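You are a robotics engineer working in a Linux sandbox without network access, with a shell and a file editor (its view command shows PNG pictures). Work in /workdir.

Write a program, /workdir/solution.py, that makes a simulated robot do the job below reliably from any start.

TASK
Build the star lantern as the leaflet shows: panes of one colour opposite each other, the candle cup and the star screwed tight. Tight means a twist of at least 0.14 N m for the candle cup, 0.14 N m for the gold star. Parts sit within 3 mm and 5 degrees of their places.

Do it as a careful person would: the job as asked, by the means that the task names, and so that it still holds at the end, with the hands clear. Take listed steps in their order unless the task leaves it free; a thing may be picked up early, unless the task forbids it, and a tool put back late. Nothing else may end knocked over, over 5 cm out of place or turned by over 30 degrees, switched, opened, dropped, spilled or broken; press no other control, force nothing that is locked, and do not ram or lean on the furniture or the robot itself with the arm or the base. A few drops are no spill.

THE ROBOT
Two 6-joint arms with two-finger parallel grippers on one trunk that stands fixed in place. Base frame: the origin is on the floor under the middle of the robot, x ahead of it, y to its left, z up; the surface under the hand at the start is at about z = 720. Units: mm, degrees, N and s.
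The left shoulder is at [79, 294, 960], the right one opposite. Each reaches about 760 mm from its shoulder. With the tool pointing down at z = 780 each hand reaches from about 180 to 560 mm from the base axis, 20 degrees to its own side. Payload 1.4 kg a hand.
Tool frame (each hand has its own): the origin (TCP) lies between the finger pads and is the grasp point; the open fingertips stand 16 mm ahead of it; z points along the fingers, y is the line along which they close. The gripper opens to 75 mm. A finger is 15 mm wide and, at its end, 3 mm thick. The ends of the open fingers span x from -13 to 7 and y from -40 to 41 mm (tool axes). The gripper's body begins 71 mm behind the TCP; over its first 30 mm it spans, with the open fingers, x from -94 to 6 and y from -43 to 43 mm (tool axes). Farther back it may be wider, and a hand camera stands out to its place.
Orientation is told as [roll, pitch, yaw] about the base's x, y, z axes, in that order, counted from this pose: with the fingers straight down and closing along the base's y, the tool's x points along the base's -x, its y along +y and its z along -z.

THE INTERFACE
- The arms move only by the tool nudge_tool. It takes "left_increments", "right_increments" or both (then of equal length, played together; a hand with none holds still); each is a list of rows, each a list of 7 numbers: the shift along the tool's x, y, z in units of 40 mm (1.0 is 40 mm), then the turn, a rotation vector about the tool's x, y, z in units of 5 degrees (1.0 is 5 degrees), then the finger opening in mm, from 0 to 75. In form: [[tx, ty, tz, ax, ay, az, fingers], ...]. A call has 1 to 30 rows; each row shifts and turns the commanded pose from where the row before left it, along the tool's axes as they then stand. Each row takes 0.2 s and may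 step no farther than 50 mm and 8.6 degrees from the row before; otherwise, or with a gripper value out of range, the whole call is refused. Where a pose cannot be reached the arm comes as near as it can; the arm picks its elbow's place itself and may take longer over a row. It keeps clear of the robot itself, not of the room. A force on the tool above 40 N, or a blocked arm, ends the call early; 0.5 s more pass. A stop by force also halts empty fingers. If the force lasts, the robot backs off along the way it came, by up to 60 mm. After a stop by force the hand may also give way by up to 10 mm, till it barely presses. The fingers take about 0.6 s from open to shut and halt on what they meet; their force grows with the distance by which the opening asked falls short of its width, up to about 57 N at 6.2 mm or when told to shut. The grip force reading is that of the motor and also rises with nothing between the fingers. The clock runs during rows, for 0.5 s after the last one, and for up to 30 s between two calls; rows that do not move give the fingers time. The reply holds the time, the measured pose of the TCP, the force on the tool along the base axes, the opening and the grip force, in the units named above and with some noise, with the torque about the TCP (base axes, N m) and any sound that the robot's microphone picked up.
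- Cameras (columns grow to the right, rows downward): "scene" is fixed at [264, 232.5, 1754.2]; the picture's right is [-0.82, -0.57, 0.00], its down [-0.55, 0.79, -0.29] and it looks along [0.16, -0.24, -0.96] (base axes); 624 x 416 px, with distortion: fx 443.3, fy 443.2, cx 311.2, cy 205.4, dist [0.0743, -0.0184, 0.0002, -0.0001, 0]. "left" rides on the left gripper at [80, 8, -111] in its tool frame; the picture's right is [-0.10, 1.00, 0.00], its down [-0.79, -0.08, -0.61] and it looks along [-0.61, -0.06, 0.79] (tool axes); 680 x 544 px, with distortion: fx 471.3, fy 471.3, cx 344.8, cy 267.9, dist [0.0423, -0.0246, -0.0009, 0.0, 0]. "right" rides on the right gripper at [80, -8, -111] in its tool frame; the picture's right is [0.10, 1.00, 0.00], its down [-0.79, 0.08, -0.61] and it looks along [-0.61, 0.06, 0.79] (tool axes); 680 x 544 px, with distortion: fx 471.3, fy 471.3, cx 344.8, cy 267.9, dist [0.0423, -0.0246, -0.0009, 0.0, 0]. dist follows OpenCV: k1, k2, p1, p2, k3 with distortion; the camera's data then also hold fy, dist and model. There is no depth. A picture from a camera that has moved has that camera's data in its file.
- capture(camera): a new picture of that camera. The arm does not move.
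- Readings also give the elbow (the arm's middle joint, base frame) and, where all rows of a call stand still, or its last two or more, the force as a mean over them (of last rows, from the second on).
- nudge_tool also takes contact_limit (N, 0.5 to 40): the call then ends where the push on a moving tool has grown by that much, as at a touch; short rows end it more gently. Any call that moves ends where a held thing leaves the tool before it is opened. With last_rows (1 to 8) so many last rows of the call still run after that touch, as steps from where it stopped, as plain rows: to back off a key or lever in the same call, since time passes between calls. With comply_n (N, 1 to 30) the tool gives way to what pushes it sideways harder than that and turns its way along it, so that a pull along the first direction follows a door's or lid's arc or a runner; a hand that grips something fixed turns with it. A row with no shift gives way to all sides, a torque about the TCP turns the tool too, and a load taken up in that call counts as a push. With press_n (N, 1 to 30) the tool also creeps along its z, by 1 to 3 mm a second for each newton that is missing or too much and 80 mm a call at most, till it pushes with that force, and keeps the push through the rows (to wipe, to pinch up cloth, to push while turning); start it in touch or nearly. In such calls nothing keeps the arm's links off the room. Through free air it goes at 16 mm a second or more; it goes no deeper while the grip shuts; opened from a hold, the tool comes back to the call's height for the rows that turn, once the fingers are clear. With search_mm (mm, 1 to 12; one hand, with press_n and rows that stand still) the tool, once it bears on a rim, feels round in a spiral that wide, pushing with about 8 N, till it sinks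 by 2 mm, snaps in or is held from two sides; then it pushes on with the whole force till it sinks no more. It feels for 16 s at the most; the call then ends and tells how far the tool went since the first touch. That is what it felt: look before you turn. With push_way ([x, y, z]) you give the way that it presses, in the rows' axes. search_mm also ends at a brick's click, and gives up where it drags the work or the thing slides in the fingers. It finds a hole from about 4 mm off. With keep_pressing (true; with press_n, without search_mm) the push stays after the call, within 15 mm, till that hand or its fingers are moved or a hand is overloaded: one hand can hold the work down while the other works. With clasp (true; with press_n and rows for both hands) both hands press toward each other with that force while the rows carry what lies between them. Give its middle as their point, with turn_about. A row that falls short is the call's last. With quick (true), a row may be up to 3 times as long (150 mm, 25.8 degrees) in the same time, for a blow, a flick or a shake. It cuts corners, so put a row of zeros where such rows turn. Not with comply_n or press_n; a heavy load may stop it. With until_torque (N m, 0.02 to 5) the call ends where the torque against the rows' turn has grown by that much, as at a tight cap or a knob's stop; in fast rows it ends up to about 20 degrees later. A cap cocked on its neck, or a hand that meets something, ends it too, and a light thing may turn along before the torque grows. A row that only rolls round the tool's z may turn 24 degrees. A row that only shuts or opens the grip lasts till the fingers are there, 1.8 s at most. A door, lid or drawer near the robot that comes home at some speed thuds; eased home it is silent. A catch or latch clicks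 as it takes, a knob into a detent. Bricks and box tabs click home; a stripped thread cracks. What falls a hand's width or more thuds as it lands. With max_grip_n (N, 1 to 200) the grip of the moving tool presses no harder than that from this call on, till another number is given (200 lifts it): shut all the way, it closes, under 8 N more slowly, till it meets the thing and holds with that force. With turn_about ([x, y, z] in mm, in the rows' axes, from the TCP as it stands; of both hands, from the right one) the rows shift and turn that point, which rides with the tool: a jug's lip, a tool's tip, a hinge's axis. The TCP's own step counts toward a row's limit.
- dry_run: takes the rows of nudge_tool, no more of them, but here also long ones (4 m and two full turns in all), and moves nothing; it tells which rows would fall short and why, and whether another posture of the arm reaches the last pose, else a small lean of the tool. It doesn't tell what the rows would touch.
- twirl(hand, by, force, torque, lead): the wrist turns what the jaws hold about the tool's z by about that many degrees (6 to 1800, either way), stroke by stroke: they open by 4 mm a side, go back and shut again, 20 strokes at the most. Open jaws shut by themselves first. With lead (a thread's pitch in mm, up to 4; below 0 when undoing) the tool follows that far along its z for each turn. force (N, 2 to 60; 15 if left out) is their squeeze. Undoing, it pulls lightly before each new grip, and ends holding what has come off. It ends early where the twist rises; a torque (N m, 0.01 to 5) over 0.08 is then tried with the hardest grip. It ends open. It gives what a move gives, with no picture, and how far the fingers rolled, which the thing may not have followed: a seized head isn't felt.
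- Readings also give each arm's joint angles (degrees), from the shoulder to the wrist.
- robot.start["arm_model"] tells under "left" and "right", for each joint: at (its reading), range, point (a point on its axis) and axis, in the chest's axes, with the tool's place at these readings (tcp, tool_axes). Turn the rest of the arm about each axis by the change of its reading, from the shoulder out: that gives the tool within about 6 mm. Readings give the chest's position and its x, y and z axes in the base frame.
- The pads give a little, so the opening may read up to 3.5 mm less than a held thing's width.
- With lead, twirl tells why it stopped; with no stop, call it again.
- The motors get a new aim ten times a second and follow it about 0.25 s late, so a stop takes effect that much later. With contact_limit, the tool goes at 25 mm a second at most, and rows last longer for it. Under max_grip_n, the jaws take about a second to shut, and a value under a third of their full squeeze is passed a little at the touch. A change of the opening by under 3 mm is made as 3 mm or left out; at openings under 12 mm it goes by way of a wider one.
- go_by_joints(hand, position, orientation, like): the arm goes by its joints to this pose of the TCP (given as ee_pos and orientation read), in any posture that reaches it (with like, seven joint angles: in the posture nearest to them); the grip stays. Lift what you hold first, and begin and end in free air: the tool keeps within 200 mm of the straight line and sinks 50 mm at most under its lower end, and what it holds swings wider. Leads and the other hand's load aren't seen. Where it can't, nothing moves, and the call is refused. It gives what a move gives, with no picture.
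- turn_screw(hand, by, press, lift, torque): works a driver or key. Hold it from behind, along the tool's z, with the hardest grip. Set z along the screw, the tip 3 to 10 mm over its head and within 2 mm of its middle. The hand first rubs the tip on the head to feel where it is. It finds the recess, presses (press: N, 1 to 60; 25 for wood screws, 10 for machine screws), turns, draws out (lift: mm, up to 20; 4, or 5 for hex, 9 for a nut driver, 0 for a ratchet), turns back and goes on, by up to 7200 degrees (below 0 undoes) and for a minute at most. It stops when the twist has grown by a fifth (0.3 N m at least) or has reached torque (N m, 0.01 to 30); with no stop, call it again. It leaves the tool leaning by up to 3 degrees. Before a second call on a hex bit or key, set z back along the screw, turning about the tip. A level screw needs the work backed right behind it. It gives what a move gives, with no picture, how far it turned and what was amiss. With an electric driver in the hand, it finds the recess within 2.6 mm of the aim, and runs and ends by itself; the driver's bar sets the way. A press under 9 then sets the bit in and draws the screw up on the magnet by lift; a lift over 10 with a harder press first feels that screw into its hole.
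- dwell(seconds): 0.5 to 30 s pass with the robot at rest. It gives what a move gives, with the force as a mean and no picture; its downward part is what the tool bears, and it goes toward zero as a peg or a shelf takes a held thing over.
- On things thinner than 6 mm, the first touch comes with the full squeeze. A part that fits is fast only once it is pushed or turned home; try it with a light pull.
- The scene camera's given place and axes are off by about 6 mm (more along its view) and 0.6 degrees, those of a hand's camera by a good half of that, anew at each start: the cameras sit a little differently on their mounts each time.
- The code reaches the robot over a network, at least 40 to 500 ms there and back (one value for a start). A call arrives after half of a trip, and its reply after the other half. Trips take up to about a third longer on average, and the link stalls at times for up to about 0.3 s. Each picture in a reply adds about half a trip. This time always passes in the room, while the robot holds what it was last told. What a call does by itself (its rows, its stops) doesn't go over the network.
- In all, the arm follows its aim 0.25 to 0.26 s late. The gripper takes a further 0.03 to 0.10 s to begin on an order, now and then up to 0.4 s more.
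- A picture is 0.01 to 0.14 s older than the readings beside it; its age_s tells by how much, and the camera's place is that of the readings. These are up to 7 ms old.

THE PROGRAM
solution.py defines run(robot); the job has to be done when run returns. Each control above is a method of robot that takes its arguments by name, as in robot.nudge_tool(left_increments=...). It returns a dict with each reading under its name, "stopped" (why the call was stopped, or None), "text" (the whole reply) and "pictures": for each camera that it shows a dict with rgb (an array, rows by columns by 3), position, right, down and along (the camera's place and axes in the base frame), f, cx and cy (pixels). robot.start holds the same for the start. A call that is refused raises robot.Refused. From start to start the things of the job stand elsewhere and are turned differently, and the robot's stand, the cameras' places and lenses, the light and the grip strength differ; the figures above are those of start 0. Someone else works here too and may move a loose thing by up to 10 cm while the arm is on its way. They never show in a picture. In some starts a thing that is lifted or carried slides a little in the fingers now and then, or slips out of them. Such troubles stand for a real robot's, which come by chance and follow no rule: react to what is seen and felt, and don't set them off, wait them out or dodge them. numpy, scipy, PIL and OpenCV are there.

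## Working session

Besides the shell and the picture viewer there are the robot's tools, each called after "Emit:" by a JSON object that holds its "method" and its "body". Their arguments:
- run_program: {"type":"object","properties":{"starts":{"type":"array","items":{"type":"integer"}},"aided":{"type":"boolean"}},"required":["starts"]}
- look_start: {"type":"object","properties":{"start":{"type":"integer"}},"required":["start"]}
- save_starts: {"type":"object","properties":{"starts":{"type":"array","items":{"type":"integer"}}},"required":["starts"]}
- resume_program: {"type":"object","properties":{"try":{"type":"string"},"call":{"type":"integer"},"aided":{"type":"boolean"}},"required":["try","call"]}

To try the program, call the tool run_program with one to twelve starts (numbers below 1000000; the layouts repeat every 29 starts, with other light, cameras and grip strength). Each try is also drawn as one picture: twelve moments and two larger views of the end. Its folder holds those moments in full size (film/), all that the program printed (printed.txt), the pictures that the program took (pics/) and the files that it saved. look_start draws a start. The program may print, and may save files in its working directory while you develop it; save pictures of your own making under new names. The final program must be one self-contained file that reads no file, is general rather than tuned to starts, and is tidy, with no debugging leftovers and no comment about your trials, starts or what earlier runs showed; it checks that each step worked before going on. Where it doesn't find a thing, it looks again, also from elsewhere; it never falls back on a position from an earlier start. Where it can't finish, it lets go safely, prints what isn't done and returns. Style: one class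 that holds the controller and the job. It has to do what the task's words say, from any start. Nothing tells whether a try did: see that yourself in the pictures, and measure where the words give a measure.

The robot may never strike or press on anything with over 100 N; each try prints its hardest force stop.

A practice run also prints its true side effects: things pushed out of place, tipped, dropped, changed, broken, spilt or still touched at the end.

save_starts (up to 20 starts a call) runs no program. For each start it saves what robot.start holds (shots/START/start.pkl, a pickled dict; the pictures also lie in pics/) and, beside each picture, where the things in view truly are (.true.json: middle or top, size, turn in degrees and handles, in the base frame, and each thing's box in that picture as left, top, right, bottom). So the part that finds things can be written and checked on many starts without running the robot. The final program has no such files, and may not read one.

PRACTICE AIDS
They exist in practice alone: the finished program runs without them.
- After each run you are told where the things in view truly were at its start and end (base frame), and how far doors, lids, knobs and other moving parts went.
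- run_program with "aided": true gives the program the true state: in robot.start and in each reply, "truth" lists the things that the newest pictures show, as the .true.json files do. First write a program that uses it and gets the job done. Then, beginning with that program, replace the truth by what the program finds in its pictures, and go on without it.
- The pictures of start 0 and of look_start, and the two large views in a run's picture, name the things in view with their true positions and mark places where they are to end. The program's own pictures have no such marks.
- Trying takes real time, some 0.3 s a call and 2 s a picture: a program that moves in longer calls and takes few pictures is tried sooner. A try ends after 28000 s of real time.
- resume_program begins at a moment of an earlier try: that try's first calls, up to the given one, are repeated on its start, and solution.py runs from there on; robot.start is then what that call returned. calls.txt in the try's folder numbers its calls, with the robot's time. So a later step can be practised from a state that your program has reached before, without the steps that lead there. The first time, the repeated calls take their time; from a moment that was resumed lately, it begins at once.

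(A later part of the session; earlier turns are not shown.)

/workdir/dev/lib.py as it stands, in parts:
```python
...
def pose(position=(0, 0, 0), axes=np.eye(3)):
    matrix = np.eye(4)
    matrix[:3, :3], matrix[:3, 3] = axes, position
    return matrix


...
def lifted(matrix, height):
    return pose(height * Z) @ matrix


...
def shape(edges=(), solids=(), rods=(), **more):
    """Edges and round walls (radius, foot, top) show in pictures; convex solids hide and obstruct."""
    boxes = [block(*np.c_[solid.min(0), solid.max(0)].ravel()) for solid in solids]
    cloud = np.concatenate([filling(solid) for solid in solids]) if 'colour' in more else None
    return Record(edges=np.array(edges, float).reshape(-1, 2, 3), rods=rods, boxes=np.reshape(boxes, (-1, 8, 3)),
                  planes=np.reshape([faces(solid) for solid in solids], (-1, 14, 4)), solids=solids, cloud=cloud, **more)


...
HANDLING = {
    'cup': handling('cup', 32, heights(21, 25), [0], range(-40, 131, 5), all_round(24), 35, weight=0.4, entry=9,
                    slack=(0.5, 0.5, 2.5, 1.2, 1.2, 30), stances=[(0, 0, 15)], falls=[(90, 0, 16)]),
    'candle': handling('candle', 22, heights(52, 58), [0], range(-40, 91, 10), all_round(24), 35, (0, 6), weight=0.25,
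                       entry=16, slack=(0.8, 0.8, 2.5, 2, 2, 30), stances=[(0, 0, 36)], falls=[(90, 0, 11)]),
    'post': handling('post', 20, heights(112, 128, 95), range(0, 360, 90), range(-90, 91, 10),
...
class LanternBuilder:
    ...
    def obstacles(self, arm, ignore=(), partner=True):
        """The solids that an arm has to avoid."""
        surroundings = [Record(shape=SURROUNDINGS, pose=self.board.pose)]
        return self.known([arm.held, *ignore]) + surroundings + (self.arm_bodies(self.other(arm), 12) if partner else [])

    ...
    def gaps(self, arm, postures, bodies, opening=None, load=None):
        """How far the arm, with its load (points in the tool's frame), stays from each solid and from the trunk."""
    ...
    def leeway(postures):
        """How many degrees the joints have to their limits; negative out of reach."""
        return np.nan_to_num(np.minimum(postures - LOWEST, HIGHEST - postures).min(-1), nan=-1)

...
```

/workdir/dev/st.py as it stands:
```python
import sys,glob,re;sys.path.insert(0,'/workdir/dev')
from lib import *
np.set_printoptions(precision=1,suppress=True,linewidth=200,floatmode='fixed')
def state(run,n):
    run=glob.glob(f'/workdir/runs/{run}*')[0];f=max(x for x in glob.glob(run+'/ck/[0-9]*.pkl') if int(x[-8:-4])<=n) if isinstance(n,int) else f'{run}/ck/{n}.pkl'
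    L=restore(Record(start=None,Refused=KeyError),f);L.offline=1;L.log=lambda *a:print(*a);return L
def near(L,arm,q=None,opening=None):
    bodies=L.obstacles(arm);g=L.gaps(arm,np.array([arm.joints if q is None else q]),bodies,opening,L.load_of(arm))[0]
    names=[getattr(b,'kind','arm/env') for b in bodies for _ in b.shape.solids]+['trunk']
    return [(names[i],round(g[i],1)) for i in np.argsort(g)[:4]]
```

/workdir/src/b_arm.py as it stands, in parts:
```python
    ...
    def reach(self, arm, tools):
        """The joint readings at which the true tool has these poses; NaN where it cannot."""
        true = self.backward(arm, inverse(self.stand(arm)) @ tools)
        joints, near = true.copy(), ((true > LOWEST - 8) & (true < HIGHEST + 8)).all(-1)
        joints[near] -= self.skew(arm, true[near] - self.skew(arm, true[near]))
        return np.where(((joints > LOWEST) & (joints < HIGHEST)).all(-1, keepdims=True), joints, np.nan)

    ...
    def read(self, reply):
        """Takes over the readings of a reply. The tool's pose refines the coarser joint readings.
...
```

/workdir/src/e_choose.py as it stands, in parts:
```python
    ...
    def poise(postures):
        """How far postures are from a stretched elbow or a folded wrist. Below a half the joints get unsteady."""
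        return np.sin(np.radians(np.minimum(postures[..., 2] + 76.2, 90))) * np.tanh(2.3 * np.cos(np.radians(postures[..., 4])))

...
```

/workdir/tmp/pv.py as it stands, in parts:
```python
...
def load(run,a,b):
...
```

View /workdir/tmp/m.png

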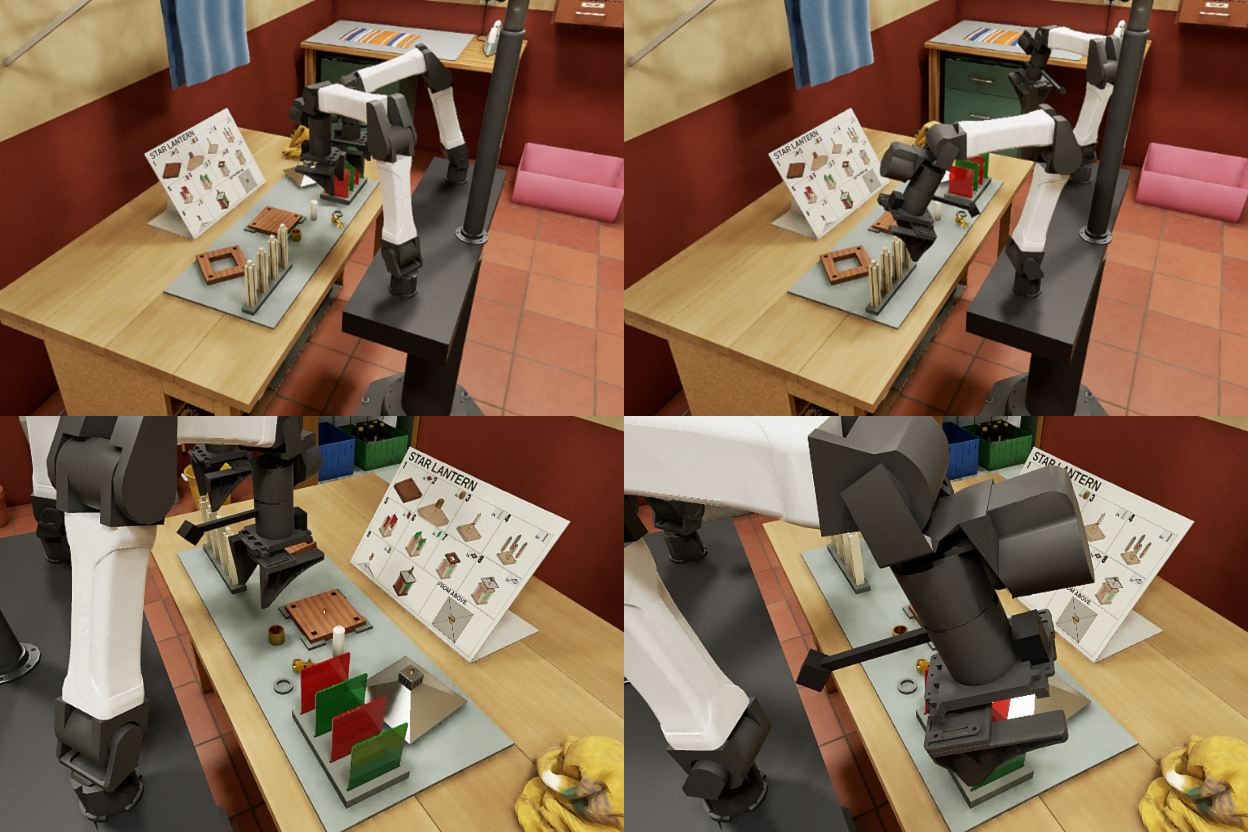

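```bash
cd /workdir; grep -n "STEP\|REPORT\|PLAN\|AHEAD" runs/035_start67/log.txt | tail -22 | cut -c1-150; cat > tmp/a1.py <<'E'
exec(open('/workdir/dev/st.py').read())
L=state('035_start67',1107)
for b in L.things: print(b.kind,None if b.pose is None else (b.pose[:3,3]-L.board.pose[:3,3]).round(),b.pose is not None and Rotation.from_matrix(b.pose[:3,:3]).as_euler('xyz',degrees=True).round(),b.seat is not None)
print(L.board.pose[:3,3])
part=L.roof;way=HANDLING['roof']
for arm in L.arms:
    tools=(part.pose@way.turns)[:,None]@way.grips
    st=[tools@pose(-b*Z) for b in (20,45,0)]+[lifted(tools,30)]
    q=L.reach(arm,np.array(st));ok=(L.leeway(q).min(0)>1)
    print(arm.name,'reachable',ok.sum(),'of',ok.size)
    bodies=L.obstacles(arm,[part],partner=False);names=[getattr(b,'kind','env') for b in bodies for _ in b.shape.solids]+['trunk']
    for t,g in zip(*np.nonzero(ok)):
        gs=np.min([L.gaps(arm,q[k,t,g][None],bodies,30+16*(k<3))[0] for k in range(4)],0)
        if gs.min()>-15: print(t,'tilt %.0f'%np.degrees(np.arccos(-tools[t,g][2,2])),tools[t,g][:3,2].round(2),names[gs.argmin()],gs.min().round(1),L.poise(q[2,t,g]).round(2))
E
python tmp/a1.py
```

```text
506:[713 1429s] PLAN pane right 3.8 grip [ 15.   0. 110.] tilt 45 berth h0 lean0 cpu 1
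559:[776 1536s] STEP 10 the left green pane cpu 205 MB 236
560:[776 1536s] PLAN pane right 3.66 grip [ 15.   0. 110.] tilt 50 berth h8 lean0 cpu 1
601:[826 1633s] STEP 11 the right green pane cpu 217 MB 236
602:[826 1633s] PLAN pane right 3.81 grip [ 15.   0. 110.] tilt 45 berth h0 lean0 cpu 1
637:[870 1712s] REPORT Setback: the pane has left its grooves
638:[872 1719s] PLAN pane right 3.75 grip [ 15.   0. 110.] tilt 45 berth h0 lean0 cpu 1
667:[905 1774s] REPORT Setback: the pane has left its grooves
691:[930 1822s] PLAN pane right 4.04 grip [ 15.   0. 102.] tilt 40 berth h0 lean0 cpu 1
736:[993 1932s] STEP 12 the top frame cpu 249 MB 236
751:[1013 1980s] PLAN frame left 3.55 grip [ 0. 50. 20.] tilt 30 berth h0 lean0 cpu 0
795:[1075 2091s] STEP 13 the roof cpu 282 MB 298
827:[1107 2215s] REPORT Setback: no grip reaches the roof
828:[1112 2235s] REPORT Setback: no grip reaches the roof
829:[1112 2235s] REPORT Setback: no grip reaches the roof
830:[1112 2235s] REPORT Setback: no grip reaches the roof
831:[1112 2235s] REPORT Setback: no grip reaches the roof
832:[1112 2235s] REPORT Setback: no grip reaches the roof
833:[1112 2235s] REPORT Setback: no grip reaches the roof
834:[1112 2235s] REPORT Setback: no grip reaches the roof
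835:[1112 2235s] REPORT Setback: no grip reaches the roof
836:[1112 2235s] REPORT Setback: no grip reaches the roof
board [0.0 0.0 0.0] [-0.0 -0.0 -1.0] False
base [-0.0  1.0  0.0] [ 0.0 -0.0 -1.0] False
post [-49.0  52.0   4.0] [ -0.0   0.0 179.0] True
post [-51.0 -48.0   4.0] [  0.0   0.0 -91.0] True
post [51.0 50.0  4.0] [-0.0 -0.0 89.0] True
post [ 49.0 -50.0   4.0] [-0.0  0.0 -2.0] True
pane [50.0  0.0 18.0] [-0.0 -0.0 89.0] True
pane [ -2.0 -49.0  19.0] [ 0.0  0.0 -1.0] True
pane [-50.0   3.0  18.0] [-0.0 -0.0 89.0] True
pane [ 1.0 52.0 18.0] [-0.0 -0.0 -1.0] True
frame [ -1.0   1.0 146.0] [ 0.0 -0.0 -1.0] True
roof [ 2.0  0.0 18.0] [ 0.0  0.0 -1.0] False
candle [-0.0  1.0 32.0] [-0.0 -0.0 -1.0] True
cup [ 1.0  2.0 18.0] [  0.0   0.0 -53.0] True
star [-128.0 -116.0   16.0] [103.0 -13.0  84.0] False
[520.6  30.0 729.1]
left reachable 68 of 248
0 tilt 25 [ 0.4 -0.0 -0.9] frame -13.5 0.69
0 tilt 20 [ 0.3 -0.0 -0.9] frame -13.5 0.52
0 tilt 25 [ 0.4 -0.0 -0.9] frame -13.5 0.69
3 tilt 80 [-0.0 -1.0 -0.2] frame -14.8 0.62
right reachable 57 of 248
0 tilt 25 [ 0.4 -0.0 -0.9] frame -13.5 0.71
0 tilt 20 [ 0.3 -0.0 -0.9] frame -13.5 0.56
0 tilt 25 [ 0.4 -0.0 -0.9] frame -13.5 0.7
1 tilt 80 [ 0.0  1.0 -0.2] frame -14.9 0.69
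```

```bash
cd /workdir; sed -n 795,827p runs/035_start67/log.txt | cut -c1-170; echo; grep -n "STEP\|REPORT\|PLAN\|AHEAD" runs/035_start38/log.txt | tail -22 | cut -c1-150;  echo; grep -n "STEP\|REPORT\|PLAN\|AHEAD" runs/035_start84/log.txt | tail -42 | cut -c1-150
```

```text
[1075 2091s] STEP 13 the roof cpu 282 MB 298
[1078 2098s] look right UNSURE 0.17 381 chg [0. 0. 0. 0. 0. 0.] cpu 0.5
[1078 2098s]   measure roof 0.17 276 chg [-0.4   0.41  0.06  0.05 -0.01  0.1 ] vague 0.9 true [169.7 134.2   8.5] t0 y-169.0
[1078 2098s]   measure roof 0.17 277 chg [-0.37  0.65  0.26  0.23  0.08  0.08] vague 1.87 true [169.6 134.    8.3] t0 y-169.0
[1078 2098s]   measure roof 0.18 277 chg [-0.31  0.99  0.35  0.54  0.46  0.17] vague 2.23 true [169.3 133.9   8.2] t0 y-169.0
[1078 2098s]   find roof right False 0 true None
[1082 2110s] look left sure 0.82 122 chg [-0.07  0.12 -0.3   0.05  0.07  0.06] cpu 0.3
[1082 2110s]   measure roof 0.12 118 chg [ 0.44  1.26 -0.08  0.02  0.06 -1.33] vague 6.41 true [168.8 133.3   8.6] t0 y-169.0
[1082 2110s]   measure roof 0.14 118 chg [ 0.66  0.5  -0.44  0.28  0.46 -1.01] vague 14.09 true [168.3 134.2   9. ] t0 y-169.0
[1082 2110s]   measure roof 0.13 118 chg [ 0.89 -0.6  -1.63 -1.17  2.56 -0.21] vague 33.09 true [166.6 134.3  10.2] t0 y-169.0
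[1082 2110s]   find roof left False 0 true None
[1088 2128s]   find roof scene True 0.53 true [171.6  64.6  -0.4] t0 y-169.0
[1091 2136s] look right sure 0.56 161 chg [ 0.13 -0.31 -0.49  0.07 -0.06 -0.19] cpu 0.3
[1091 2136s]   measure roof 0.04 253 chg [ 0.16  0.23 -0.    0.02  0.01  0.41] vague 1.06 true [171.4  64.4  -0.4] t0 y-169.0
[1091 2136s]   measure roof 0.04 267 chg [-0.08  0.46  0.03 -0.2   0.07  0.09] vague 2.88 true [171.6  64.   -0.4] t0 y-169.0
[1091 2136s]   measure roof 0.04 266 chg [-0.94  0.21  0.18 -0.48  0.99  0.21] vague 4.68 true [171.8  64.1  -0.6] t0 y-169.0
[1091 2136s]   find roof right False 0 true None
[1095 2150s] look left sure 0.72 152 chg [0.48 0.01 0.   0.04 0.09 0.09] cpu 0.3
[1095 2150s]   measure roof 0.33 187 chg [-0.72  1.62 -0.11 -0.13 -0.01 -0.47] vague 1.58 true [172.3  63.   -0.3] t0 y-169.0
[1095 2150s]   measure roof 0.34 186 chg [-0.42  0.82 -0.75 -0.34 -0.14 -0.52] vague 3.11 true [172.1  63.6   0.4] t0 y-169.0
[1095 2150s]   measure roof 0.34 185 chg [ 0.02 -0.89 -2.25 -0.35  0.05 -0.51] vague 4.28 true [171.5  65.3   1.9] t0 y-169.0
[1095 2150s]   find roof left False 0 true None
[1096 2150s]   find roof scene True 0.47 true [130.   73.9 -20.8] t0 y-169.0
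[1099 2160s] look right sure 0.73 131 chg [ 0.12  0.15 -0.66 -0.1   0.07  0.03] cpu 0.4
[1099 2160s]   measure roof 0.11 376 chg [-0.32 -1.16  0.02 -0.08  0.04 -0.61] vague 0.76 true [130.3  75.  -20.8] t0 y-169.0
[1099 2160s]   measure roof 0.11 377 chg [-0.22 -1.18  0.25 -0.49  0.13 -0.6 ] vague 1.72 true [130.2  74.8 -21. ] t0 y-169.0
[1099 2160s]   measure roof 0.11 378 chg [ 0.9  -1.05  1.43 -0.55 -0.84 -0.5 ] vague 1.95 true [129.7  74.6 -22.2] t0 y-169.0
[1099 2160s]   find roof right False 0 true None
[1103 2183s] look right sure 0.67 673 chg [-1.22 -1.19 -1.4   0.03 -0.02 -0.1 ] cpu 0.6
[1103 2183s]   find roof right True 0.59 true [  21.  -269.4  -18.3] t0 y-169.0
[1107 2215s] look right sure 0.79 570 chg [-1.    2.56 -0.61  0.02  0.08  0.42] cpu 0.6
[1107 2215s]   measure roof 0.57 84 chg [ 5.27 -1.99 -0.02  0.02 -0.   -0.18] vague 1.04 true [  15.7 -267.5  -18.3] t0 y-169.0
[1107 2215s] REPORT Setback: no grip reaches the roof

634:[844 1872s] PLAN pane right 3.63 grip [ 15.   0. 118.] tilt 45 berth h0 lean0 cpu 1
689:[908 1988s] STEP 10 the left green pane cpu 231 MB 208
690:[908 1988s] PLAN pane right 3.74 grip [ 15.   0. 110.] tilt 55 berth h16 lean0 cpu 1
749:[994 2156s] STEP 11 the right green pane cpu 247 MB 208
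750:[994 2156s] PLAN pane right 3.8 grip [ 15.   0. 110.] tilt 45 berth h0 lean0 cpu 1
792:[1048 2275s] STEP 12 the top frame cpu 259 MB 208
795:[1052 2285s] PLAN frame left 3.62 grip [ 0. 50. 20.] tilt 30 berth h0 lean0 cpu 0
839:[1104 2395s] STEP 13 the roof cpu 275 MB 208
842:[1107 2404s] PLAN roof right 3.97 grip [ 0.  0. 62.] tilt 40 berth h0 lean0 cpu 0
880:[1158 2515s] STEP 14 the gold star cpu 289 MB 208
881:[1158 2515s] PLAN star right 2.89 grip [-0. -9. 17.] tilt 90 berth h0 lean0 cpu 1
894:[1178 2564s] REPORT Setback: the seat of the star is out of reach with this grip
895:[1180 2575s] PLAN star right 3.11 grip [-0.   -8.86 10.44] tilt 100 via cpu 2
897:[1184 2592s] REPORT Setback: the star has slipped out of the hand
906:[1202 2653s] REPORT Setback: no grip reaches the star
907:[1204 2670s] REPORT Setback: no grip reaches the star
908:[1204 2670s] REPORT Setback: no grip reaches the star
909:[1204 2670s] REPORT Setback: no grip reaches the star
910:[1204 2670s] REPORT Setback: no grip reaches the star
911:[1204 2670s] REPORT Setback: no grip reaches the star
912:[1204 2670s] REPORT Setback: no grip reaches the star
913:[1204 2670s] REPORT Setback: no grip reaches the star

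1:[0 0s] STEP -1 finding the parts cpu 3 MB 132
14:[32 88s] STEP 0 the candle cup cpu 26 MB 162
17:[36 98s] PLAN cup right 3.75 grip [ 0.  0. 25.] tilt 35 berth h0 lean0 cpu 1
65:[102 210s] STEP 1 screwing the cup tight cpu 44 MB 166
150:[275 584s] STEP 2 the candle cpu 62 MB 179
153:[279 592s] PLAN candle right 3.97 grip [ 0.  0. 52.] tilt 30 berth h0 lean0 cpu 1
185:[318 667s] STEP 3 laying the gold star ready cpu 74 MB 179
189:[322 677s] AHEAD None cpu 2
191:[325 691s] STEP 4 the far right post cpu 81 MB 179
192:[325 691s] PLAN post right 4.15 grip [  0.   0. 112.] tilt 70 berth h0 lean0 cpu 1
224:[372 787s] STEP 5 the far left post cpu 93 MB 179
225:[372 787s] PLAN post right 3.08 grip [ -6.93   0.   116.  ] tilt 60 via cpu 2
236:[396 831s] PLAN post right 2.77 grip [  0.     7.88 113.39] tilt 80 berth h0 lean0 cpu 0
248:[415 874s] REPORT Setback: the post is not seen in the hand
249:[418 886s] PLAN post right 3.48 grip [  0.     7.88 113.39] tilt 80 berth h0 lean0 cpu 0
256:[426 899s] REPORT Setback: the post is not seen in the hand
265:[448 945s] PLAN post right 2.97 grip [  0.     7.88 113.39] tilt 80 berth h0 lean0 cpu 0
297:[500 1035s] STEP 6 the near right post cpu 129 MB 303
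298:[500 1035s] PLAN post right 3.92 grip [  0.   0. 112.] tilt 40 berth h0 lean0 cpu 0
339:[553 1137s] STEP 7 the near left post cpu 148 MB 303
340:[553 1137s] PLAN post right 3.16 grip [ -0.    -7.52 114.74] tilt 70 via cpu 1
351:[579 1183s] PLAN post right 3.08 grip [  7.52  -0.   114.74] tilt 70 berth h0 lean0 cpu 0
389:[633 1283s] STEP 8 the far red pane cpu 167 MB 303
390:[633 1283s] PLAN pane right 3.95 grip [  0.   0. 110.] tilt 60 berth h128 lean24 cpu 1
458:[700 1381s] REPORT Setback: the post is not as it was left
459:[703 1392s] PLAN pane right 3.69 grip [  0.   0. 118.] tilt 60 berth h128 lean24 cpu 0
464:[711 1406s] REPORT Setback: the post is not as it was left
535:[774 1513s] REPORT Setback: the post is not on its seat
552:[801 1600s] REPORT Setback: no grip reaches the post
553:[804 1610s] REPORT Setback: no grip reaches the post
554:[804 1610s] REPORT Setback: no grip reaches the post
555:[804 1610s] REPORT Setback: no grip reaches the post
556:[804 1610s] REPORT Setback: no grip reaches the post
557:[804 1610s] REPORT Setback: no grip reaches the post
558:[804 1610s] REPORT Setback: no grip reaches the post
```

Emit:
{"method": "save_starts", "body": {"starts": [100,101,102,103,104,105,106,107,108,109,110,111,112,113,114,115,116,117,118,119]}}

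```text
shots/100: start.pkl, pics/000_scene.true.json, pics/000_right.true.json, pics/000_left.true.json
shots/101: start.pkl, pics/000_scene.true.json, pics/000_right.true.json, pics/000_left.true.json
shots/102: start.pkl, pics/000_scene.true.json, pics/000_right.true.json, pics/000_left.true.json
shots/103: start.pkl, pics/000_scene.true.json, pics/000_right.true.json, pics/000_left.true.json
shots/104: start.pkl, pics/000_scene.true.json, pics/000_right.true.json, pics/000_left.true.json
shots/105: start.pkl, pics/000_scene.true.json, pics/000_right.true.json, pics/000_left.true.json
shots/106: start.pkl, pics/000_scene.true.json, pics/000_right.true.json, pics/000_left.true.json
shots/107: start.pkl, pics/000_scene.true.json, pics/000_right.true.json, pics/000_left.true.json
shots/108: start.pkl, pics/000_scene.true.json, pics/000_right.true.json, pics/000_left.true.json
shots/109: start.pkl, pics/000_scene.true.json, pics/000_right.true.json, pics/000_left.true.json
shots/110: start.pkl, pics/000_scene.true.json, pics/000_right.true.json, pics/000_left.true.json
shots/111: start.pkl, pics/000_scene.true.json, pics/000_right.true.json, pics/000_left.true.json
shots/112: start.pkl, pics/000_scene.true.json, pics/000_right.true.json, pics/000_left.true.json
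shots/113: start.pkl, pics/000_scene.true.json, pics/000_right.true.json, pics/000_left.true.json
shots/114: start.pkl, pics/000_scene.true.json, pics/000_right.true.json, pics/000_left.true.json
shots/115: start.pkl, pics/000_scene.true.json, pics/000_right.true.json, pics/000_left.true.json
shots/116: start.pkl, pics/000_scene.true.json, pics/000_right.true.json, pics/000_left.true.json
shots/117: start.pkl, pics/000_scene.true.json, pics/000_right.true.json, pics/000_left.true.json
shots/118: start.pkl, pics/000_scene.true.json, pics/000_right.true.json, pics/000_left.true.json
shots/119: start.pkl, pics/000_scene.true.json, pics/000_right.true.json, pics/000_left.true.json
```

```bash
cd /workdir; python - <<'E'
import json,glob,numpy as np
for d in sorted(glob.glob('shots/*'),key=lambda d:int(d.split('/')[1])):
    j=json.load(open(d+'/pics/000_scene.json'));print(d.split('/')[1],np.round(j['position']).astype(int),round(j['f']),end=' | ')
for d in sorted(glob.glob('runs/035*')):
    j=json.load(open(d+'/pics/000_scene.json'));print(d.split('/')[1],np.round(j['position']).astype(int),round(j['f']),end=' | ')
E
cat dev/sc3.py | head -40; sed -n 1,68p src/c_vision.py
```

```text
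0 [ 264  232 1754] 443 | 1 [ 301   36 1924] 493 | 2 [ 107    5 2176] 553 | 3 [ 292 -128 1815] 402 | 4 [ 243  144 1879] 357 | 5 [ 322   22 1890] 482 | 6 [  92   35 1883] 486 | 7 [  -6  171 2147] 553 | 8 [  44 -228 2160] 553 | 9 [ 288 -682 1425] 416 | 10 [ 242   99 1882] 350 | 11 [ 268   44 1907] 384 | 12 [ 346  -41 1848] 472 | 13 [ 335 -279 1850] 399 | 14 [ 100   91 2238] 553 | 15 [ 337 -129 1851] 453 | 16 [ 203 -113 1831] 348 | 17 [ 206  -83 2176] 553 | 18 [ 309   17 1868] 397 | 19 [ 236  227 1852] 416 | 20 [ 285  768 2022] 553 | 21 [ 308 -251 1870] 456 | 22 [ 270  -32 1886] 436 | 23 [ 304  178 1836] 384 | 24 [ 244   88 1866] 334 | 25 [ 211  -42 1843] 382 | 26 [ -47 -168 2193] 553 | 27 [ 240   36 1848] 400 | 28 [ 255 -216 1880] 416 | 100 [ 317   -7 1882] 385 | 101 [ 223   24 1861] 464 | 102 [ 300  -58 1889] 428 | 103 [ 292 -121 1880] 468 | 104 [ 226  -73 1850] 400 | 105 [  96 -141 2205] 553 | 106 [ 350 -341 1785] 403 | 107 [ 128 -178 2204] 553 | 108 [ 324   51 1901] 309 | 109 [ 316 -621 1689] 422 | 110 [ 132  -66 2218] 553 | 111 [ 319   21 1911] 508 | 112 [ 343  228 1798] 379 | 113 [ 149  -84 1892] 488 | 114 [ 305   -4 1869] 437 | 115 [ 249   27 1863] 352 | 116 [ -26 -667 1146] 533 | 117 [ 231  -40 1866] 440 | 118 [ 114 -941 1731] 553 | 119 [ 160  226 2154] 553 | 035_start26 [ -47 -168 2193] 553 | 035_start33 [ 123  -14 1832] 446 | 035_start38 [  89  -86 1785] 491 | 035_start39 [ 217   82 1877] 377 | 035_start54 [ 193 -124 1858] 496 | 035_start55 [  21 -274 2190] 553 | 035_start57 [ 319 -179 1886] 431 | 035_start58 [ 283  188 1781] 452 | 035_start59 [ 140  -35 2224] 553 | 035_start60 [-156 1323 1726] 553 | 035_start67 [ 138 -673 1377] 468 | 035_start84 [ 143  -87 1896] 492 | exec(open('off.py').read())
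for n in map(int,sys.argv[1:]):
    L=fake(n);tb=true_bodies(n);t=time.time();v=L.look_over();L.board=L.find_board(v)
    out=f"{n}";off=L.board.pose[:3,3]-tb[0].pose[:3,3]
    L.things=[L.board];L.add('base',L.board.pose)
    for i in range(4): L.add('post',L.board.pose@pose((-130,200+60*i,0)));L.add('red pane',L.board.pose@pose((-120,-227-52*i,0)))
    for k in('frame','roof','cup','candle','star'):
        p=L.add(k);t=time.time();ok=L.find(v,p);T=[b for b in tb if b.kind==k][0].pose;m=p.shape.middle*Z
        if ok:
            e=np.linalg.norm(placed(p.pose,m)-off-placed(T,m));a=np.degrees(np.arccos(np.clip(p.pose[:3,2]@T[:3,2],-1,1))) if k=='star' else (difference(p.pose,T)[5]+45)%90-45 if k in('frame','roof') else 0
            out+=f" | {k} {p.merit:.2f} e{e:.0f} a{a:.0f}"+('!!' if e>6 else '')
        else: out+=f" | {k} none"
        vis=L.visible(v,placed(T,SHAPES[k].cloud)+off+[0,0,1],[L.board]).mean()
        if vis<.8: out+=f'(vis {vis:.1f})'
    print(out,f'{time.time()-t:.1f}s')

    # ---------------------------------------------------------------- fitting models to pictures

    @staticmethod
    def view_of(picture, name):
        left, _, right = np.linalg.svd(np.array([picture['right'], picture['down'], picture['along']]).T)
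        image = np.asarray(picture['rgb'], np.float32)
        return Record(name=name, image=image, size=np.array(image.shape[1::-1]), maps=None, screens=[],
                      focal=np.array([picture['f'], picture.get('fy', picture['f'])]),
                      centre=np.array([picture['cx'], picture['cy']]),
                      dist=np.array(picture.get('dist', [0.0] * 5), float),
                      pose=pose(picture['position'], left @ right))

    @staticmethod
    def project(view, points):
        local = (points - view.pose[:3, 3]) @ view.pose[:3, :3]
        depth = np.maximum(local[..., 2], 1.0)
        x, y = local[..., 0] / depth, local[..., 1] / depth
        k1, k2, p1, p2 = view.dist[:4]
        r2 = np.minimum(x * x + y * y, 2.0)
        gain = 1 + r2 * (k1 + r2 * k2)
        return np.stack([x * gain + 2 * p1 * x * y + p2 * (r2 + 2 * x * x),
                         y * gain + 2 * p2 * x * y + p1 * (r2 + 2 * y * y)], -1) * view.focal + view.centre

    @staticmethod
    def at_height(view, pixels, height):
        """Where the rays through some pixels meet a level plane."""
        lens = np.c_[np.r_[np.diag(view.focal), [[0, 0]]], np.r_[view.centre, 1]]
        flat = cv2.undistortPoints(np.array(pixels, float).reshape(-1, 1, 2), lens, view.dist).reshape(-1, 2)
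        rays = np.c_[flat, np.ones(len(flat))] @ view.pose[:3, :3].T
        return view.pose[:3, 3] + rays * (height - view.pose[2, 3]) / np.minimum(rays[:, 2:], -1e-3)

    def visible(self, view, points, bodies):
        """Which points lie in the picture with no body in front of them."""
        eye, along = view.pose[:3, 3], view.pose[:3, 2]
        pixels = self.project(view, points)
        shown = ((points - eye) @ along > 20) & (pixels > 4).all(1) & (pixels < view.size - 5).all(1)
        planes, boxes = solids_of([*view.screens, *bodies])
        corners, depths = self.project(view, boxes), (boxes - eye) @ along
        margin = np.where(depths.min(1) < 10, 1e6, 8 * view.focal[0] / depths.min(1).clip(10))[:, None]
        low, high = corners.min(1) - margin, corners.max(1) + margin
        u, v = pixels[:, :1], pixels[:, 1:]
        point, solid = np.nonzero((u > low[:, 0]) & (u < high[:, 0]) & (v > low[:, 1]) & (v < high[:, 1])
                                  & shown[:, None] & (depths.max(1) > 0))
        room = (planes[..., 3] - 0.4 - planes[..., :3] @ eye)[solid]
        rate = np.einsum('nkd,nd->nk', planes[solid, :, :3], points[point] - eye) + 1e-9
        reach = room / rate
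        hidden = np.where(rate < 0, reach, 0).max(1, initial=0) < np.where(rate > 0, reach, 1).min(1, initial=1)
        shown[point[hidden]] = False
        return shown

    @staticmethod
    def edge_marks(view, body, spacing):
        """Points along a body's edges, with the edges' directions, in the body's frame."""
        eye = placed(inverse(body.pose), view.pose[:3, 3])
        edges = [body.shape.edges]
        for radius, foot, top in body.shape.rods:
            sides = np.arctan2(eye[1], eye[0]) + np.array([-1, 1]) * np.arccos(radius / max(np.hypot(*eye[:2]), radius))
            edges.append([[(radius * np.cos(a), radius * np.sin(a), z) for z in (foot, top)] for a in sides])
        edges = np.concatenate(edges)
        along, sight = edges[:, 1] - edges[:, 0], edges.mean(1) - eye
        across = along - unit(sight) * (along * unit(sight)).sum(1, keepdims=True)
        length = np.linalg.norm(across, axis=1) / np.linalg.norm(sight, axis=1) * view.focal[0]
        counts = np.clip(np.round(length / spacing), 1, 60).astype(int)
        index = np.repeat(np.arange(len(edges)), counts)
        share = (np.arange(len(index)) - np.repeat(np.cumsum(counts) - counts, counts) + 0.7) / (counts[index] + 0.4)
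        return edges[index, 0] + share[:, None] * along[index], unit(along)[index]
```

```bash
cd /workdir; grep -H "slipped\|shifted\|not where" runs/03[0-5]*/log.txt | cut -c1-140; echo; grep -H "STOP" runs/035*/log.txt | cut -c1-200 | head -30; sed -n 878,906p runs/035_start38/log.txt | cut -c1-170
```

```text
runs/031_start1/log.txt:[431 954s] REPORT the star is not where it was; trying again
runs/031_start1/log.txt:[459 1055s] REPORT the star is not where it was; trying again
runs/031_start26/log.txt:[116 261s] REPORT the post has slipped out of the hand; trying again
runs/031_start4/log.txt:[529 1096s] REPORT the star is not where it was; trying again
runs/031_start4/log.txt:[539 1130s] REPORT the star is not where it was; trying again
runs/031_start4/log.txt:[548 1157s] REPORT the star has shifted; trying again
runs/031_start6/log.txt:[165 407s] REPORT the post is not where it was; trying again
runs/032_start33/log.txt:[903 1748s] REPORT Setback: the frame has slipped out of the hand
runs/032_start38/log.txt:[55 147s] REPORT Setback: the cup has slipped out of the hand
runs/032_start40/log.txt:[1160 2199s] REPORT Setback: the frame is not where it was
runs/032_start40/log.txt:[1439 2669s] REPORT Setback: the frame has shifted
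runs/032_start55/log.txt:[1043 2290s] REPORT Setback: the star has slipped out of the hand
runs/032_start57/log.txt:[602 1276s] REPORT Setback: the post is not where it was
runs/035_start38/log.txt:[1184 2592s] REPORT Setback: the star has slipped out of the hand
runs/035_start54/log.txt:[53 136s] REPORT Setback: the cup has slipped out of the hand
runs/035_start57/log.txt:[249 568s] REPORT Setback: the candle is not where it was
runs/035_start57/log.txt:[856 1764s] REPORT Setback: the frame has slipped out of the hand
runs/035_start58/log.txt:[400 938s] REPORT Setback: the post is not where it was

runs/035_start38/log.txt:[1181 2575s] STOP go_by_joints stopped (right hand): the held thing left the tool; the commanded pose is now the measured one
runs/035_start54/log.txt:[51 130s] STOP nudge_tool stopped in row 12 (left hand): the held thing left the tool; the commanded pose is now the measured one
runs/035_start57/log.txt:[854 1760s] STOP nudge_tool stopped in row 7 (right hand): the held thing left the tool; the commanded pose is now the measured one
runs/035_start58/log.txt:[904 1838s] STOP nudge_tool stopped in row 6 (right hand): the arm was blocked; the commanded pose is now the measured one
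runs/035_start58/log.txt:[907 1842s] STOP nudge_tool stopped in row 15 (right hand): the arm was blocked; the commanded pose is now the measured one
[1153 2494s] SEAT roof 0.84 [ 0.57 -0.42  1.06 -0.03  0.24  0.03]
[1158 2515s] CHECKPOINT step14 1158
[1158 2515s] STEP 14 the gold star cpu 289 MB 208
[1158 2515s] PLAN star right 2.89 grip [-0. -9. 17.] tilt 90 berth h0 lean0 cpu 1
[1161 2524s] look right sure 0.7 341 chg [ 2.04 -2.   -3.06  0.63 -0.01 -0.44] cpu 0.5
[1161 2524s]   measure star 0.68 163 chg [-0.33 -0.19 -1.05 -0.89 -0.05 -0.29] vague 2.61 true [ 1.3 -0.  -1.5] t105 y85.0
[1167 2536s]   trim True 3 [ 0.59  0.83 -3.34  0.1   0.02  0.11] -> [-0.51  0.44 -1.21 -0.07  0.55  0.11]
[1170 2540s]   grasp 0.68 139 chg [ 0.06 -0.   -1.07 -0.04  2.98  0.23] w 25.0
[1170 2540s] TOOK star 25.0 59.5
[1174 2555s] look right fair 0.74 67 chg [ 2.52 -2.27  2.91  0.   -0.37 -0.57] cpu 0.3
[1174 2555s]   measure star 0.18 143 chg [-0.84 -0.35 -0.78 -0.19  1.82 -0.13] vague 6.2 true [10.8 -2.9  5.7] t13 y83.0
[1177 2564s] look left sure 0.69 221 chg [-0.92  1.16 -1.09 -0.17  0.22  0.05] cpu 0.4
[1178 2564s] look right fair 0.72 68 chg [ 1.61 -1.08  2.15  0.12 -0.28 -0.33] cpu 0.4
[1178 2564s]   measure star 0.26 207 chg [ 0.31 -0.48 -0.38  0.07  0.6  -0.07] vague 2.53 true [10.1 -2.6  5.8] t13 y83.0
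[1178 2564s]   measure star 0.56 212 chg [ 5.74 -1.69  4.74  0.6  11.25 -6.29] vague 2.5 true [-0.3 -0.7  1.2] t13 y83.0
[1178 2564s]   line 5 [ 4.03 -1.64 29.87  0.46 11.22 -6.77]
[1178 2564s] REPORT Setback: the seat of the star is out of reach with this grip
[1180 2575s] PLAN star right 3.11 grip [-0.   -8.86 10.44] tilt 100 via cpu 2
[1181 2575s] STOP go_by_joints stopped (right hand): the held thing left the tool; the commanded pose is now the measured one
[1184 2592s] REPORT Setback: the star has slipped out of the hand
[1191 2614s] look right sure 0.57 541 chg [ 1.28 -4.04 -0.83  0.41  0.11 -0.07] cpu 0.5
[1191 2614s]   find star right False 0 true None
[1194 2625s] look left sure 0.7 549 chg [ 0.9  -1.24 -0.98  0.   -0.21  0.  ] cpu 0.6
[1194 2625s]   find star left False 0 true None
[1199 2642s]   find star scene True 0.5 true [  2.4  16.4 -18.1] t103 y169.0
[1202 2653s] look right sure 0.62 264 chg [ 0.85  0.57 -2.21  0.08 -0.   -0.22] cpu 0.6
[1202 2653s]   find star right True 0.65 true [-5.  -3.4  5.3] t103 y169.0
[1202 2653s]   measure star 0.66 83 chg [-0.28 -0.02 -0.11 -0.4   0.07 -0.09] vague 12.46 true [-4.7 -3.3  5.6] t103 y169.0
[1202 2653s] REPORT Setback: no grip reaches the star
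```

```bash
cd /workdir; for d in runs/03[25]*; do if grep -q "TOOK star" $d/log.txt; then echo $d; grep -A14 "PLAN star\|AHEAD (" $d/log.txt | grep "PLAN star\|AHEAD\|TOOK\|grasp\|slipped" | cut -c1-120; fi; done; grep -B12 "star has slipped" runs/032_start55/log.txt | cut -c1-150
```

```text
runs/032_start30
[970 2020s] PLAN star right 2.58 grip [-4.43 -7.68 13.56] tilt 80 berth h0 lean0 cpu 1
[977 2037s] PLAN star left 2.75 grip [ 2.29 -8.56 15.44] tilt 100 berth h0 lean0 cpu 1
[992 2074s]   grasp 0.7 134 chg [-0.03  0.2  -0.62 -0.23  0.29 -0.03] w 24.1
[992 2074s] TOOK star 24.1 54.9
runs/032_start33
[1005 1937s] PLAN star right 3.24 grip [-0. -9. 17.] tilt 90 berth h0 lean0 cpu 1
[1016 1955s]   grasp 0.6 129 chg [ 0.13  0.01 -0.89 -0.38  0.86  0.72] w 24.8
[1016 1955s] TOOK star 24.8 58.8
runs/032_start39
[391 748s] AHEAD ('right', np.float64(2.8), array([-152.,   73.])) cpu 4
[402 775s]   grasp 0.73 126 chg [ 0.33 -0.07  0.62 -0.04  2.52 -0.01] w 24.7
[402 775s] TOOK star 24.7 50.6
[406 780s]   grasp 0.76 125 chg [-0.52  0.09  0.69  0.04 -0.37  0.09] w 24.7
runs/032_start40
[333 719s] AHEAD ('right', np.float64(1.8), array([-156.,  -19.])) cpu 11
[344 749s]   grasp 0.86 217 chg [ 0.61  0.02  0.6   0.05 -1.04 -0.11] w 24.8
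[344 749s] TOOK star 24.8 58.0
[348 753s]   grasp 0.86 219 chg [ 0.03 -0.04 -0.14  0.26 -0.24  0.07] w 24.8
[2074 3637s] PLAN star left 3.03 grip [-2.29 -8.56 18.56] tilt 80 berth h0 lean0 cpu 1
[2084 3658s]   grasp 0.72 134 chg [ 1.33  0.16 -0.51  0.29  0.44 -0.15] w 24.0
[2084 3658s] TOOK star 24.0 58.2
runs/032_start55
[1028 2258s] PLAN star right 3.06 grip [-0.   -8.86 18.56] tilt 80 berth h0 lean0 cpu 1
[1039 2280s]   grasp 0.63 142 chg [ 1.37  0.09  1.78  0.58 -1.78  0.14] w 24.0
[1039 2280s] TOOK star 24.0 52.8
[1043 2290s] REPORT Setback: the star has slipped out of the hand
[1060 2338s] PLAN star right 3.4 grip [ 2.29 -8.56 18.56] tilt 80 berth h0 lean0 cpu 1
[1071 2359s]   grasp 0.71 145 chg [ 0.99  0.02  0.73 -0.08  0.32 -0.05] w 24.0
[1071 2359s] TOOK star 24.0 52.9
runs/032_start57
[311 676s] AHEAD ('right', np.float64(2.9), array([-188.,   80.])) cpu 4
[328 711s]   grasp 0.58 174 chg [ 1.53  0.31 -1.89  0.04  0.96  0.19] w 25.0
[328 711s] TOOK star 25.0 51.9
[332 717s]   grasp 0.59 173 chg [ 0.29 -0.03 -0.5  -0.06 -0.21 -0.1 ] w 25.0
runs/035_start26
[1645 2859s] PLAN star right 3.13 grip [-0.   -8.86 18.56] tilt 80 berth h0 lean0 cpu 2
[1656 2879s]   grasp 0.74 140 chg [ 1.07 -0.06  0.32  0.19  0.27  0.16] w 24.8
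[1656 2879s] TOOK star 24.8 53.3
runs/035_start33
[2177 3515s] PLAN star right 3.19 grip [-0. -9. 17.] tilt 90 berth h0 lean0 cpu 1
[2188 3534s]   grasp 0.63 137 chg [ 0.13  0.08  2.05  0.36 -3.13  1.54] w 24.8
[2188 3534s] TOOK star 24.8 59.0
runs/035_start38
[1158 2515s] PLAN star right 2.89 grip [-0. -9. 17.] tilt 90 berth h0 lean0 cpu 1
[1170 2540s]   grasp 0.68 139 chg [ 0.06 -0.   -1.07 -0.04  2.98  0.23] w 25.0
[1170 2540s] TOOK star 25.0 59.5
[1180 2575s] PLAN star right 3.11 grip [-0.   -8.86 10.44] tilt 100 via cpu 2
[1184 2592s] REPORT Setback: the star has slipped out of the hand
runs/035_start39
[412 792s] AHEAD ('right', np.float64(3.0), array([-192.,  -47.])) cpu 4
[426 822s]   grasp 0.75 126 chg [ 0.66 -0.1  -1.41  0.18  0.02 -0.1 ] w 25.0
[426 822s] TOOK star 25.0 50.4
[431 833s]   grasp 0.76 125 chg [ 0.62 -0.08  0.7   0.03 -2.77 -0.06] w 25.0
[2064 3541s] PLAN star right 3.09 grip [-0.   -8.86 18.56] tilt 80 berth h0 lean0 cpu 1
[2074 3558s]   grasp 0.69 146 chg [ 1.68 -0.1   1.03 -0.19 -0.27 -0.52] w 25.0
[2074 3558s] TOOK star 25.0 50.5
runs/035_start54
[1082 2121s] PLAN star right 3.11 grip [-2.29 -8.56 18.56] tilt 80 berth h0 lean0 cpu 1
[1096 2145s]   grasp 0.68 142 chg [-0.8   0.11 -1.13 -0.47 -1.08 -0.06] w 24.2
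[1096 2145s] TOOK star 24.2 51.3
runs/035_start55
[1066 2355s] PLAN star right 2.95 grip [-0.   -8.86 18.56] tilt 80 berth h0 lean0 cpu 2
[1077 2379s]   grasp 0.72 143 chg [ 1.2  -0.14  0.24  0.23 -0.14 -0.82] w 24.8
[1077 2379s] TOOK star 24.8 52.9
runs/035_start57
[297 678s] AHEAD ('right', np.float64(2.8), array([-194., -110.])) cpu 5
[315 717s]   grasp 0.57 177 chg [ 1.64  0.33 -1.91  0.09  0.83  0.3 ] w 25.0
[315 717s] TOOK star 25.0 51.9
[319 724s]   grasp 0.57 178 chg [ 0.19 -0.04 -0.39 -0.11 -0.4  -0.21] w 25.0
[969 1991s] PLAN star right 2.72 grip [-6.89  0.   22.79] tilt 50 berth h0 lean0 cpu 2
[980 2014s]   grasp 0.48 163 chg [ 1.35  0.28 -0.89  0.23 -1.32  0.11] w 25.0
[980 2014s] TOOK star 25.0 52.3
runs/035_start59
[972 2015s] PLAN star right 2.84 grip [-4.43 -7.68 18.56] tilt 80 berth h0 lean0 cpu 2
[982 2043s] PLAN star left 2.84 grip [ 2.29 -8.56 15.44] tilt 100 berth h0 lean0 cpu 2
[998 2075s]   grasp 0.73 135 chg [ 0.61  0.02 -0.31 -0.08  0.   -0.22] w 24.3
[998 2075s] TOOK star 24.3 54.6
[1023 2238s] look right fair 0.8 242 chg [ 0.04 -1.09 -0.9   0.14  0.15 -0.25] cpu 0.4
[1023 2238s]   measure roof 0.79 427 chg [-0.18 -0.23  0.73 -0.2   0.03  0.08] vague 1.38 true [-0.9 -0.8 -1.3] t0 y-90.0
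[1023 2238s] SEAT roof 0.79 [ 0.5  -0.35  0.82 -0.2   0.02 -0.03]
[1028 2258s] CHECKPOINT step14 1028
[1028 2258s] STEP 14 the gold star cpu 172 MB 168
[1028 2258s] PLAN star right 3.06 grip [-0.   -8.86 18.56] tilt 80 berth h0 lean0 cpu 1
[1032 2268s] look right fair 0.82 108 chg [ 1.47 -0.58 -0.25  0.03 -0.21 -0.13] cpu 0.3
[1032 2268s]   measure star 0.73 173 chg [-1.18 -0.59  0.2  -1.17 -0.31 -0.4 ] vague 5.02 true [ 1.  -0.1 -3.2] t103 y-172.0
[1036 2276s]   trim True 1 [-0.26 -0.36 -2.72  0.08  0.08  0.04] -> [ 0.22  0.31 -0.65 -0.81 -0.31  0.4 ]
[1039 2280s]   grasp 0.63 142 chg [ 1.37  0.09  1.78  0.58 -1.78  0.14] w 24.0
[1039 2280s] TOOK star 24.0 52.8
[1041 2282s] STOP nudge_tool stopped in row 18 (right hand): the held thing left the tool; the commanded pose is now the measured one
[1043 2290s] REPORT Setback: the star has slipped out of the hand
```

```bash
cd /workdir; cat > tmp/a1.py <<'E'
exec(open('/workdir/dev/st.py').read())
for run,n,kind in (('035_start38',1202,'star'),('035_start84',801,'post')):
  L=state(run,n)
  for b in L.things:
    if b.kind in(kind,'base','frame','roof'): print(b.kind,None if b.pose is None else (b.pose[:3,3]-L.board.pose[:3,3]).round(),b.pose is not None and b.pose[:3,2].round(2),b.seat is not None)
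  print(L.board.pose[:3,3])
  part=[b for b in L.things if b.kind==kind and b.seat is None][0];way=HANDLING[kind]
  for arm in L.arms:
    tools=(part.pose@way.turns)[:,None]@way.grips
    st=[tools@pose(-b*Z) for b in (20,45,0)]+[lifted(tools,30)]
    q=L.reach(arm,np.array(st));ok=(L.leeway(q).min(0)>1)
    print(arm.name,'reachable',ok.sum(),'of',ok.size)
    bodies=L.obstacles(arm,[part],partner=False);names=[getattr(b,'kind','env')+str(i) for b in bodies for i,_ in enumerate(b.shape.solids)]+['trunk'];out=[]
    for t,g in zip(*np.nonzero(ok)):
        gs=np.min([L.gaps(arm,q[k,t,g][None],bodies,way.width+16*(k<3))[0] for k in range(4)],0)
        out.append((gs.min().round(1),'tilt %.0f'%np.degrees(np.arccos(-tools[t,g][2,2])),tools[t,g][:3,2].round(2),[(names[i],gs[i].round(1)) for i in np.argsort(gs)[:3]],L.poise(q[2,t,g]).round(2)))
    for o in sorted(out,key=lambda o:-o[0])[:4]: print(*o)
E
python tmp/a1.py | sed 's/np.float64//g'; ls runs/035_start38/*.png runs/035_start84/*.png; ls runs/035_start84/film | tail -3
```

```text
base [1.0 1.0 0.0] [-0.0  0.0  1.0] False
frame [  1.0   0.0 146.0] [-0.0  0.0  1.0] True
roof [  0.0   1.0 154.0] [-0.0  0.0  1.0] True
star [144.0 -83.0  -9.0] [-0.2  0.0  1.0] False
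[528.1  21.6 729.0]
left reachable 44 of 2330
-49.6 tilt 70 [ 0.9 -0.4 -0.3] [('roof0', (-49.6)), ('frame2', (-48.2)), ('pane0', (-48.1))] 0.7
-50.0 tilt 70 [ 0.9 -0.4 -0.3] [('frame2', (-50.0)), ('roof0', (-47.9)), ('pane0', (-47.4))] 0.66
-51.0 tilt 70 [ 0.9 -0.4 -0.3] [('roof0', (-51.0)), ('frame2', (-46.8)), ('pane0', (-44.7))] 0.72
-51.8 tilt 70 [ 0.9 -0.4 -0.3] [('frame2', (-51.8)), ('env0', (-48.6)), ('roof0', (-46.0))] 0.71
right reachable 114 of 2330
-25.0 tilt 63 [ 0.5  0.8 -0.5] [('board4', (-25.0)), ('env0', (-25.0)), ('env2', (-19.0))] 0.86
-28.6 tilt 61 [ 0.2  0.8 -0.5] [('env0', (-28.6)), ('board4', (-25.6)), ('env2', (-21.2))] 0.64
-29.9 tilt 63 [ 0.5  0.8 -0.5] [('env0', (-29.9)), ('board4', (-25.1)), ('env2', (-18.8))] 0.85
-31.7 tilt 63 [ 0.5  0.8 -0.5] [('env0', (-31.7)), ('board4', (-23.3)), ('env2', (-20.4))] 0.84
base [ 0.0 -0.0  0.0] [-0.0 -0.0  1.0] False
post [-50.0 -50.0   4.0] [ 0.0 -0.0  1.0] True
post [57.0 90.0 10.0] [-1.0  0.1 -0.0] False
post [ 50.0 -51.0   4.0] [0.0 0.0 1.0] True
post [-49.0  50.0   4.0] [-0.0  0.0  1.0] True
frame [ 68.0 284.0   0.0] [-0.0  0.0  1.0] False
roof [  84.0 -330.0   -0.0] [-0.0  0.0  1.0] False
[ 618.0 -141.2  729.1]
left reachable 79 of 888
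0.6 tilt 40 [ 0.6 -0.1 -0.8] [('board4', (0.6)), ('post0', (2.0)), ('post1', (7.9))] 0.85
0.3 tilt 50 [ 0.8 -0.1 -0.6] [('board4', (0.3)), ('post0', (2.3)), ('board8', (7.9))] 0.9
0.3 tilt 50 [ 0.8 -0.1 -0.6] [('board4', (0.3)), ('env0', (9.3)), ('board8', (10.2))] 0.93
-1.7 tilt 50 [ 0.8 -0.1 -0.6] [('post0', (-1.7)), ('board4', (0.3)), ('post1', (4.1))] 0.86
right reachable 72 of 888
0.6 tilt 40 [ 0.6 -0.1 -0.8] [('board4', (0.6)), ('post0', (2.0)), ('post1', (7.9))] 0.9
0.3 tilt 50 [ 0.8 -0.1 -0.6] [('board4', (0.3)), ('post0', (2.3)), ('board8', (7.9))] 0.93
0.3 tilt 50 [ 0.8 -0.1 -0.6] [('board4', (0.3)), ('env0', (9.3)), ('board8', (10.2))] 0.94
-1.7 tilt 50 [ 0.8 -0.1 -0.6] [('post0', (-1.7)), ('board4', (0.3)), ('post1', (4.1))] 0.9
runs/035_start38/film.png
runs/035_start84/film.png
09_1155s.png
10_1425s.png
11_1610s.png
```

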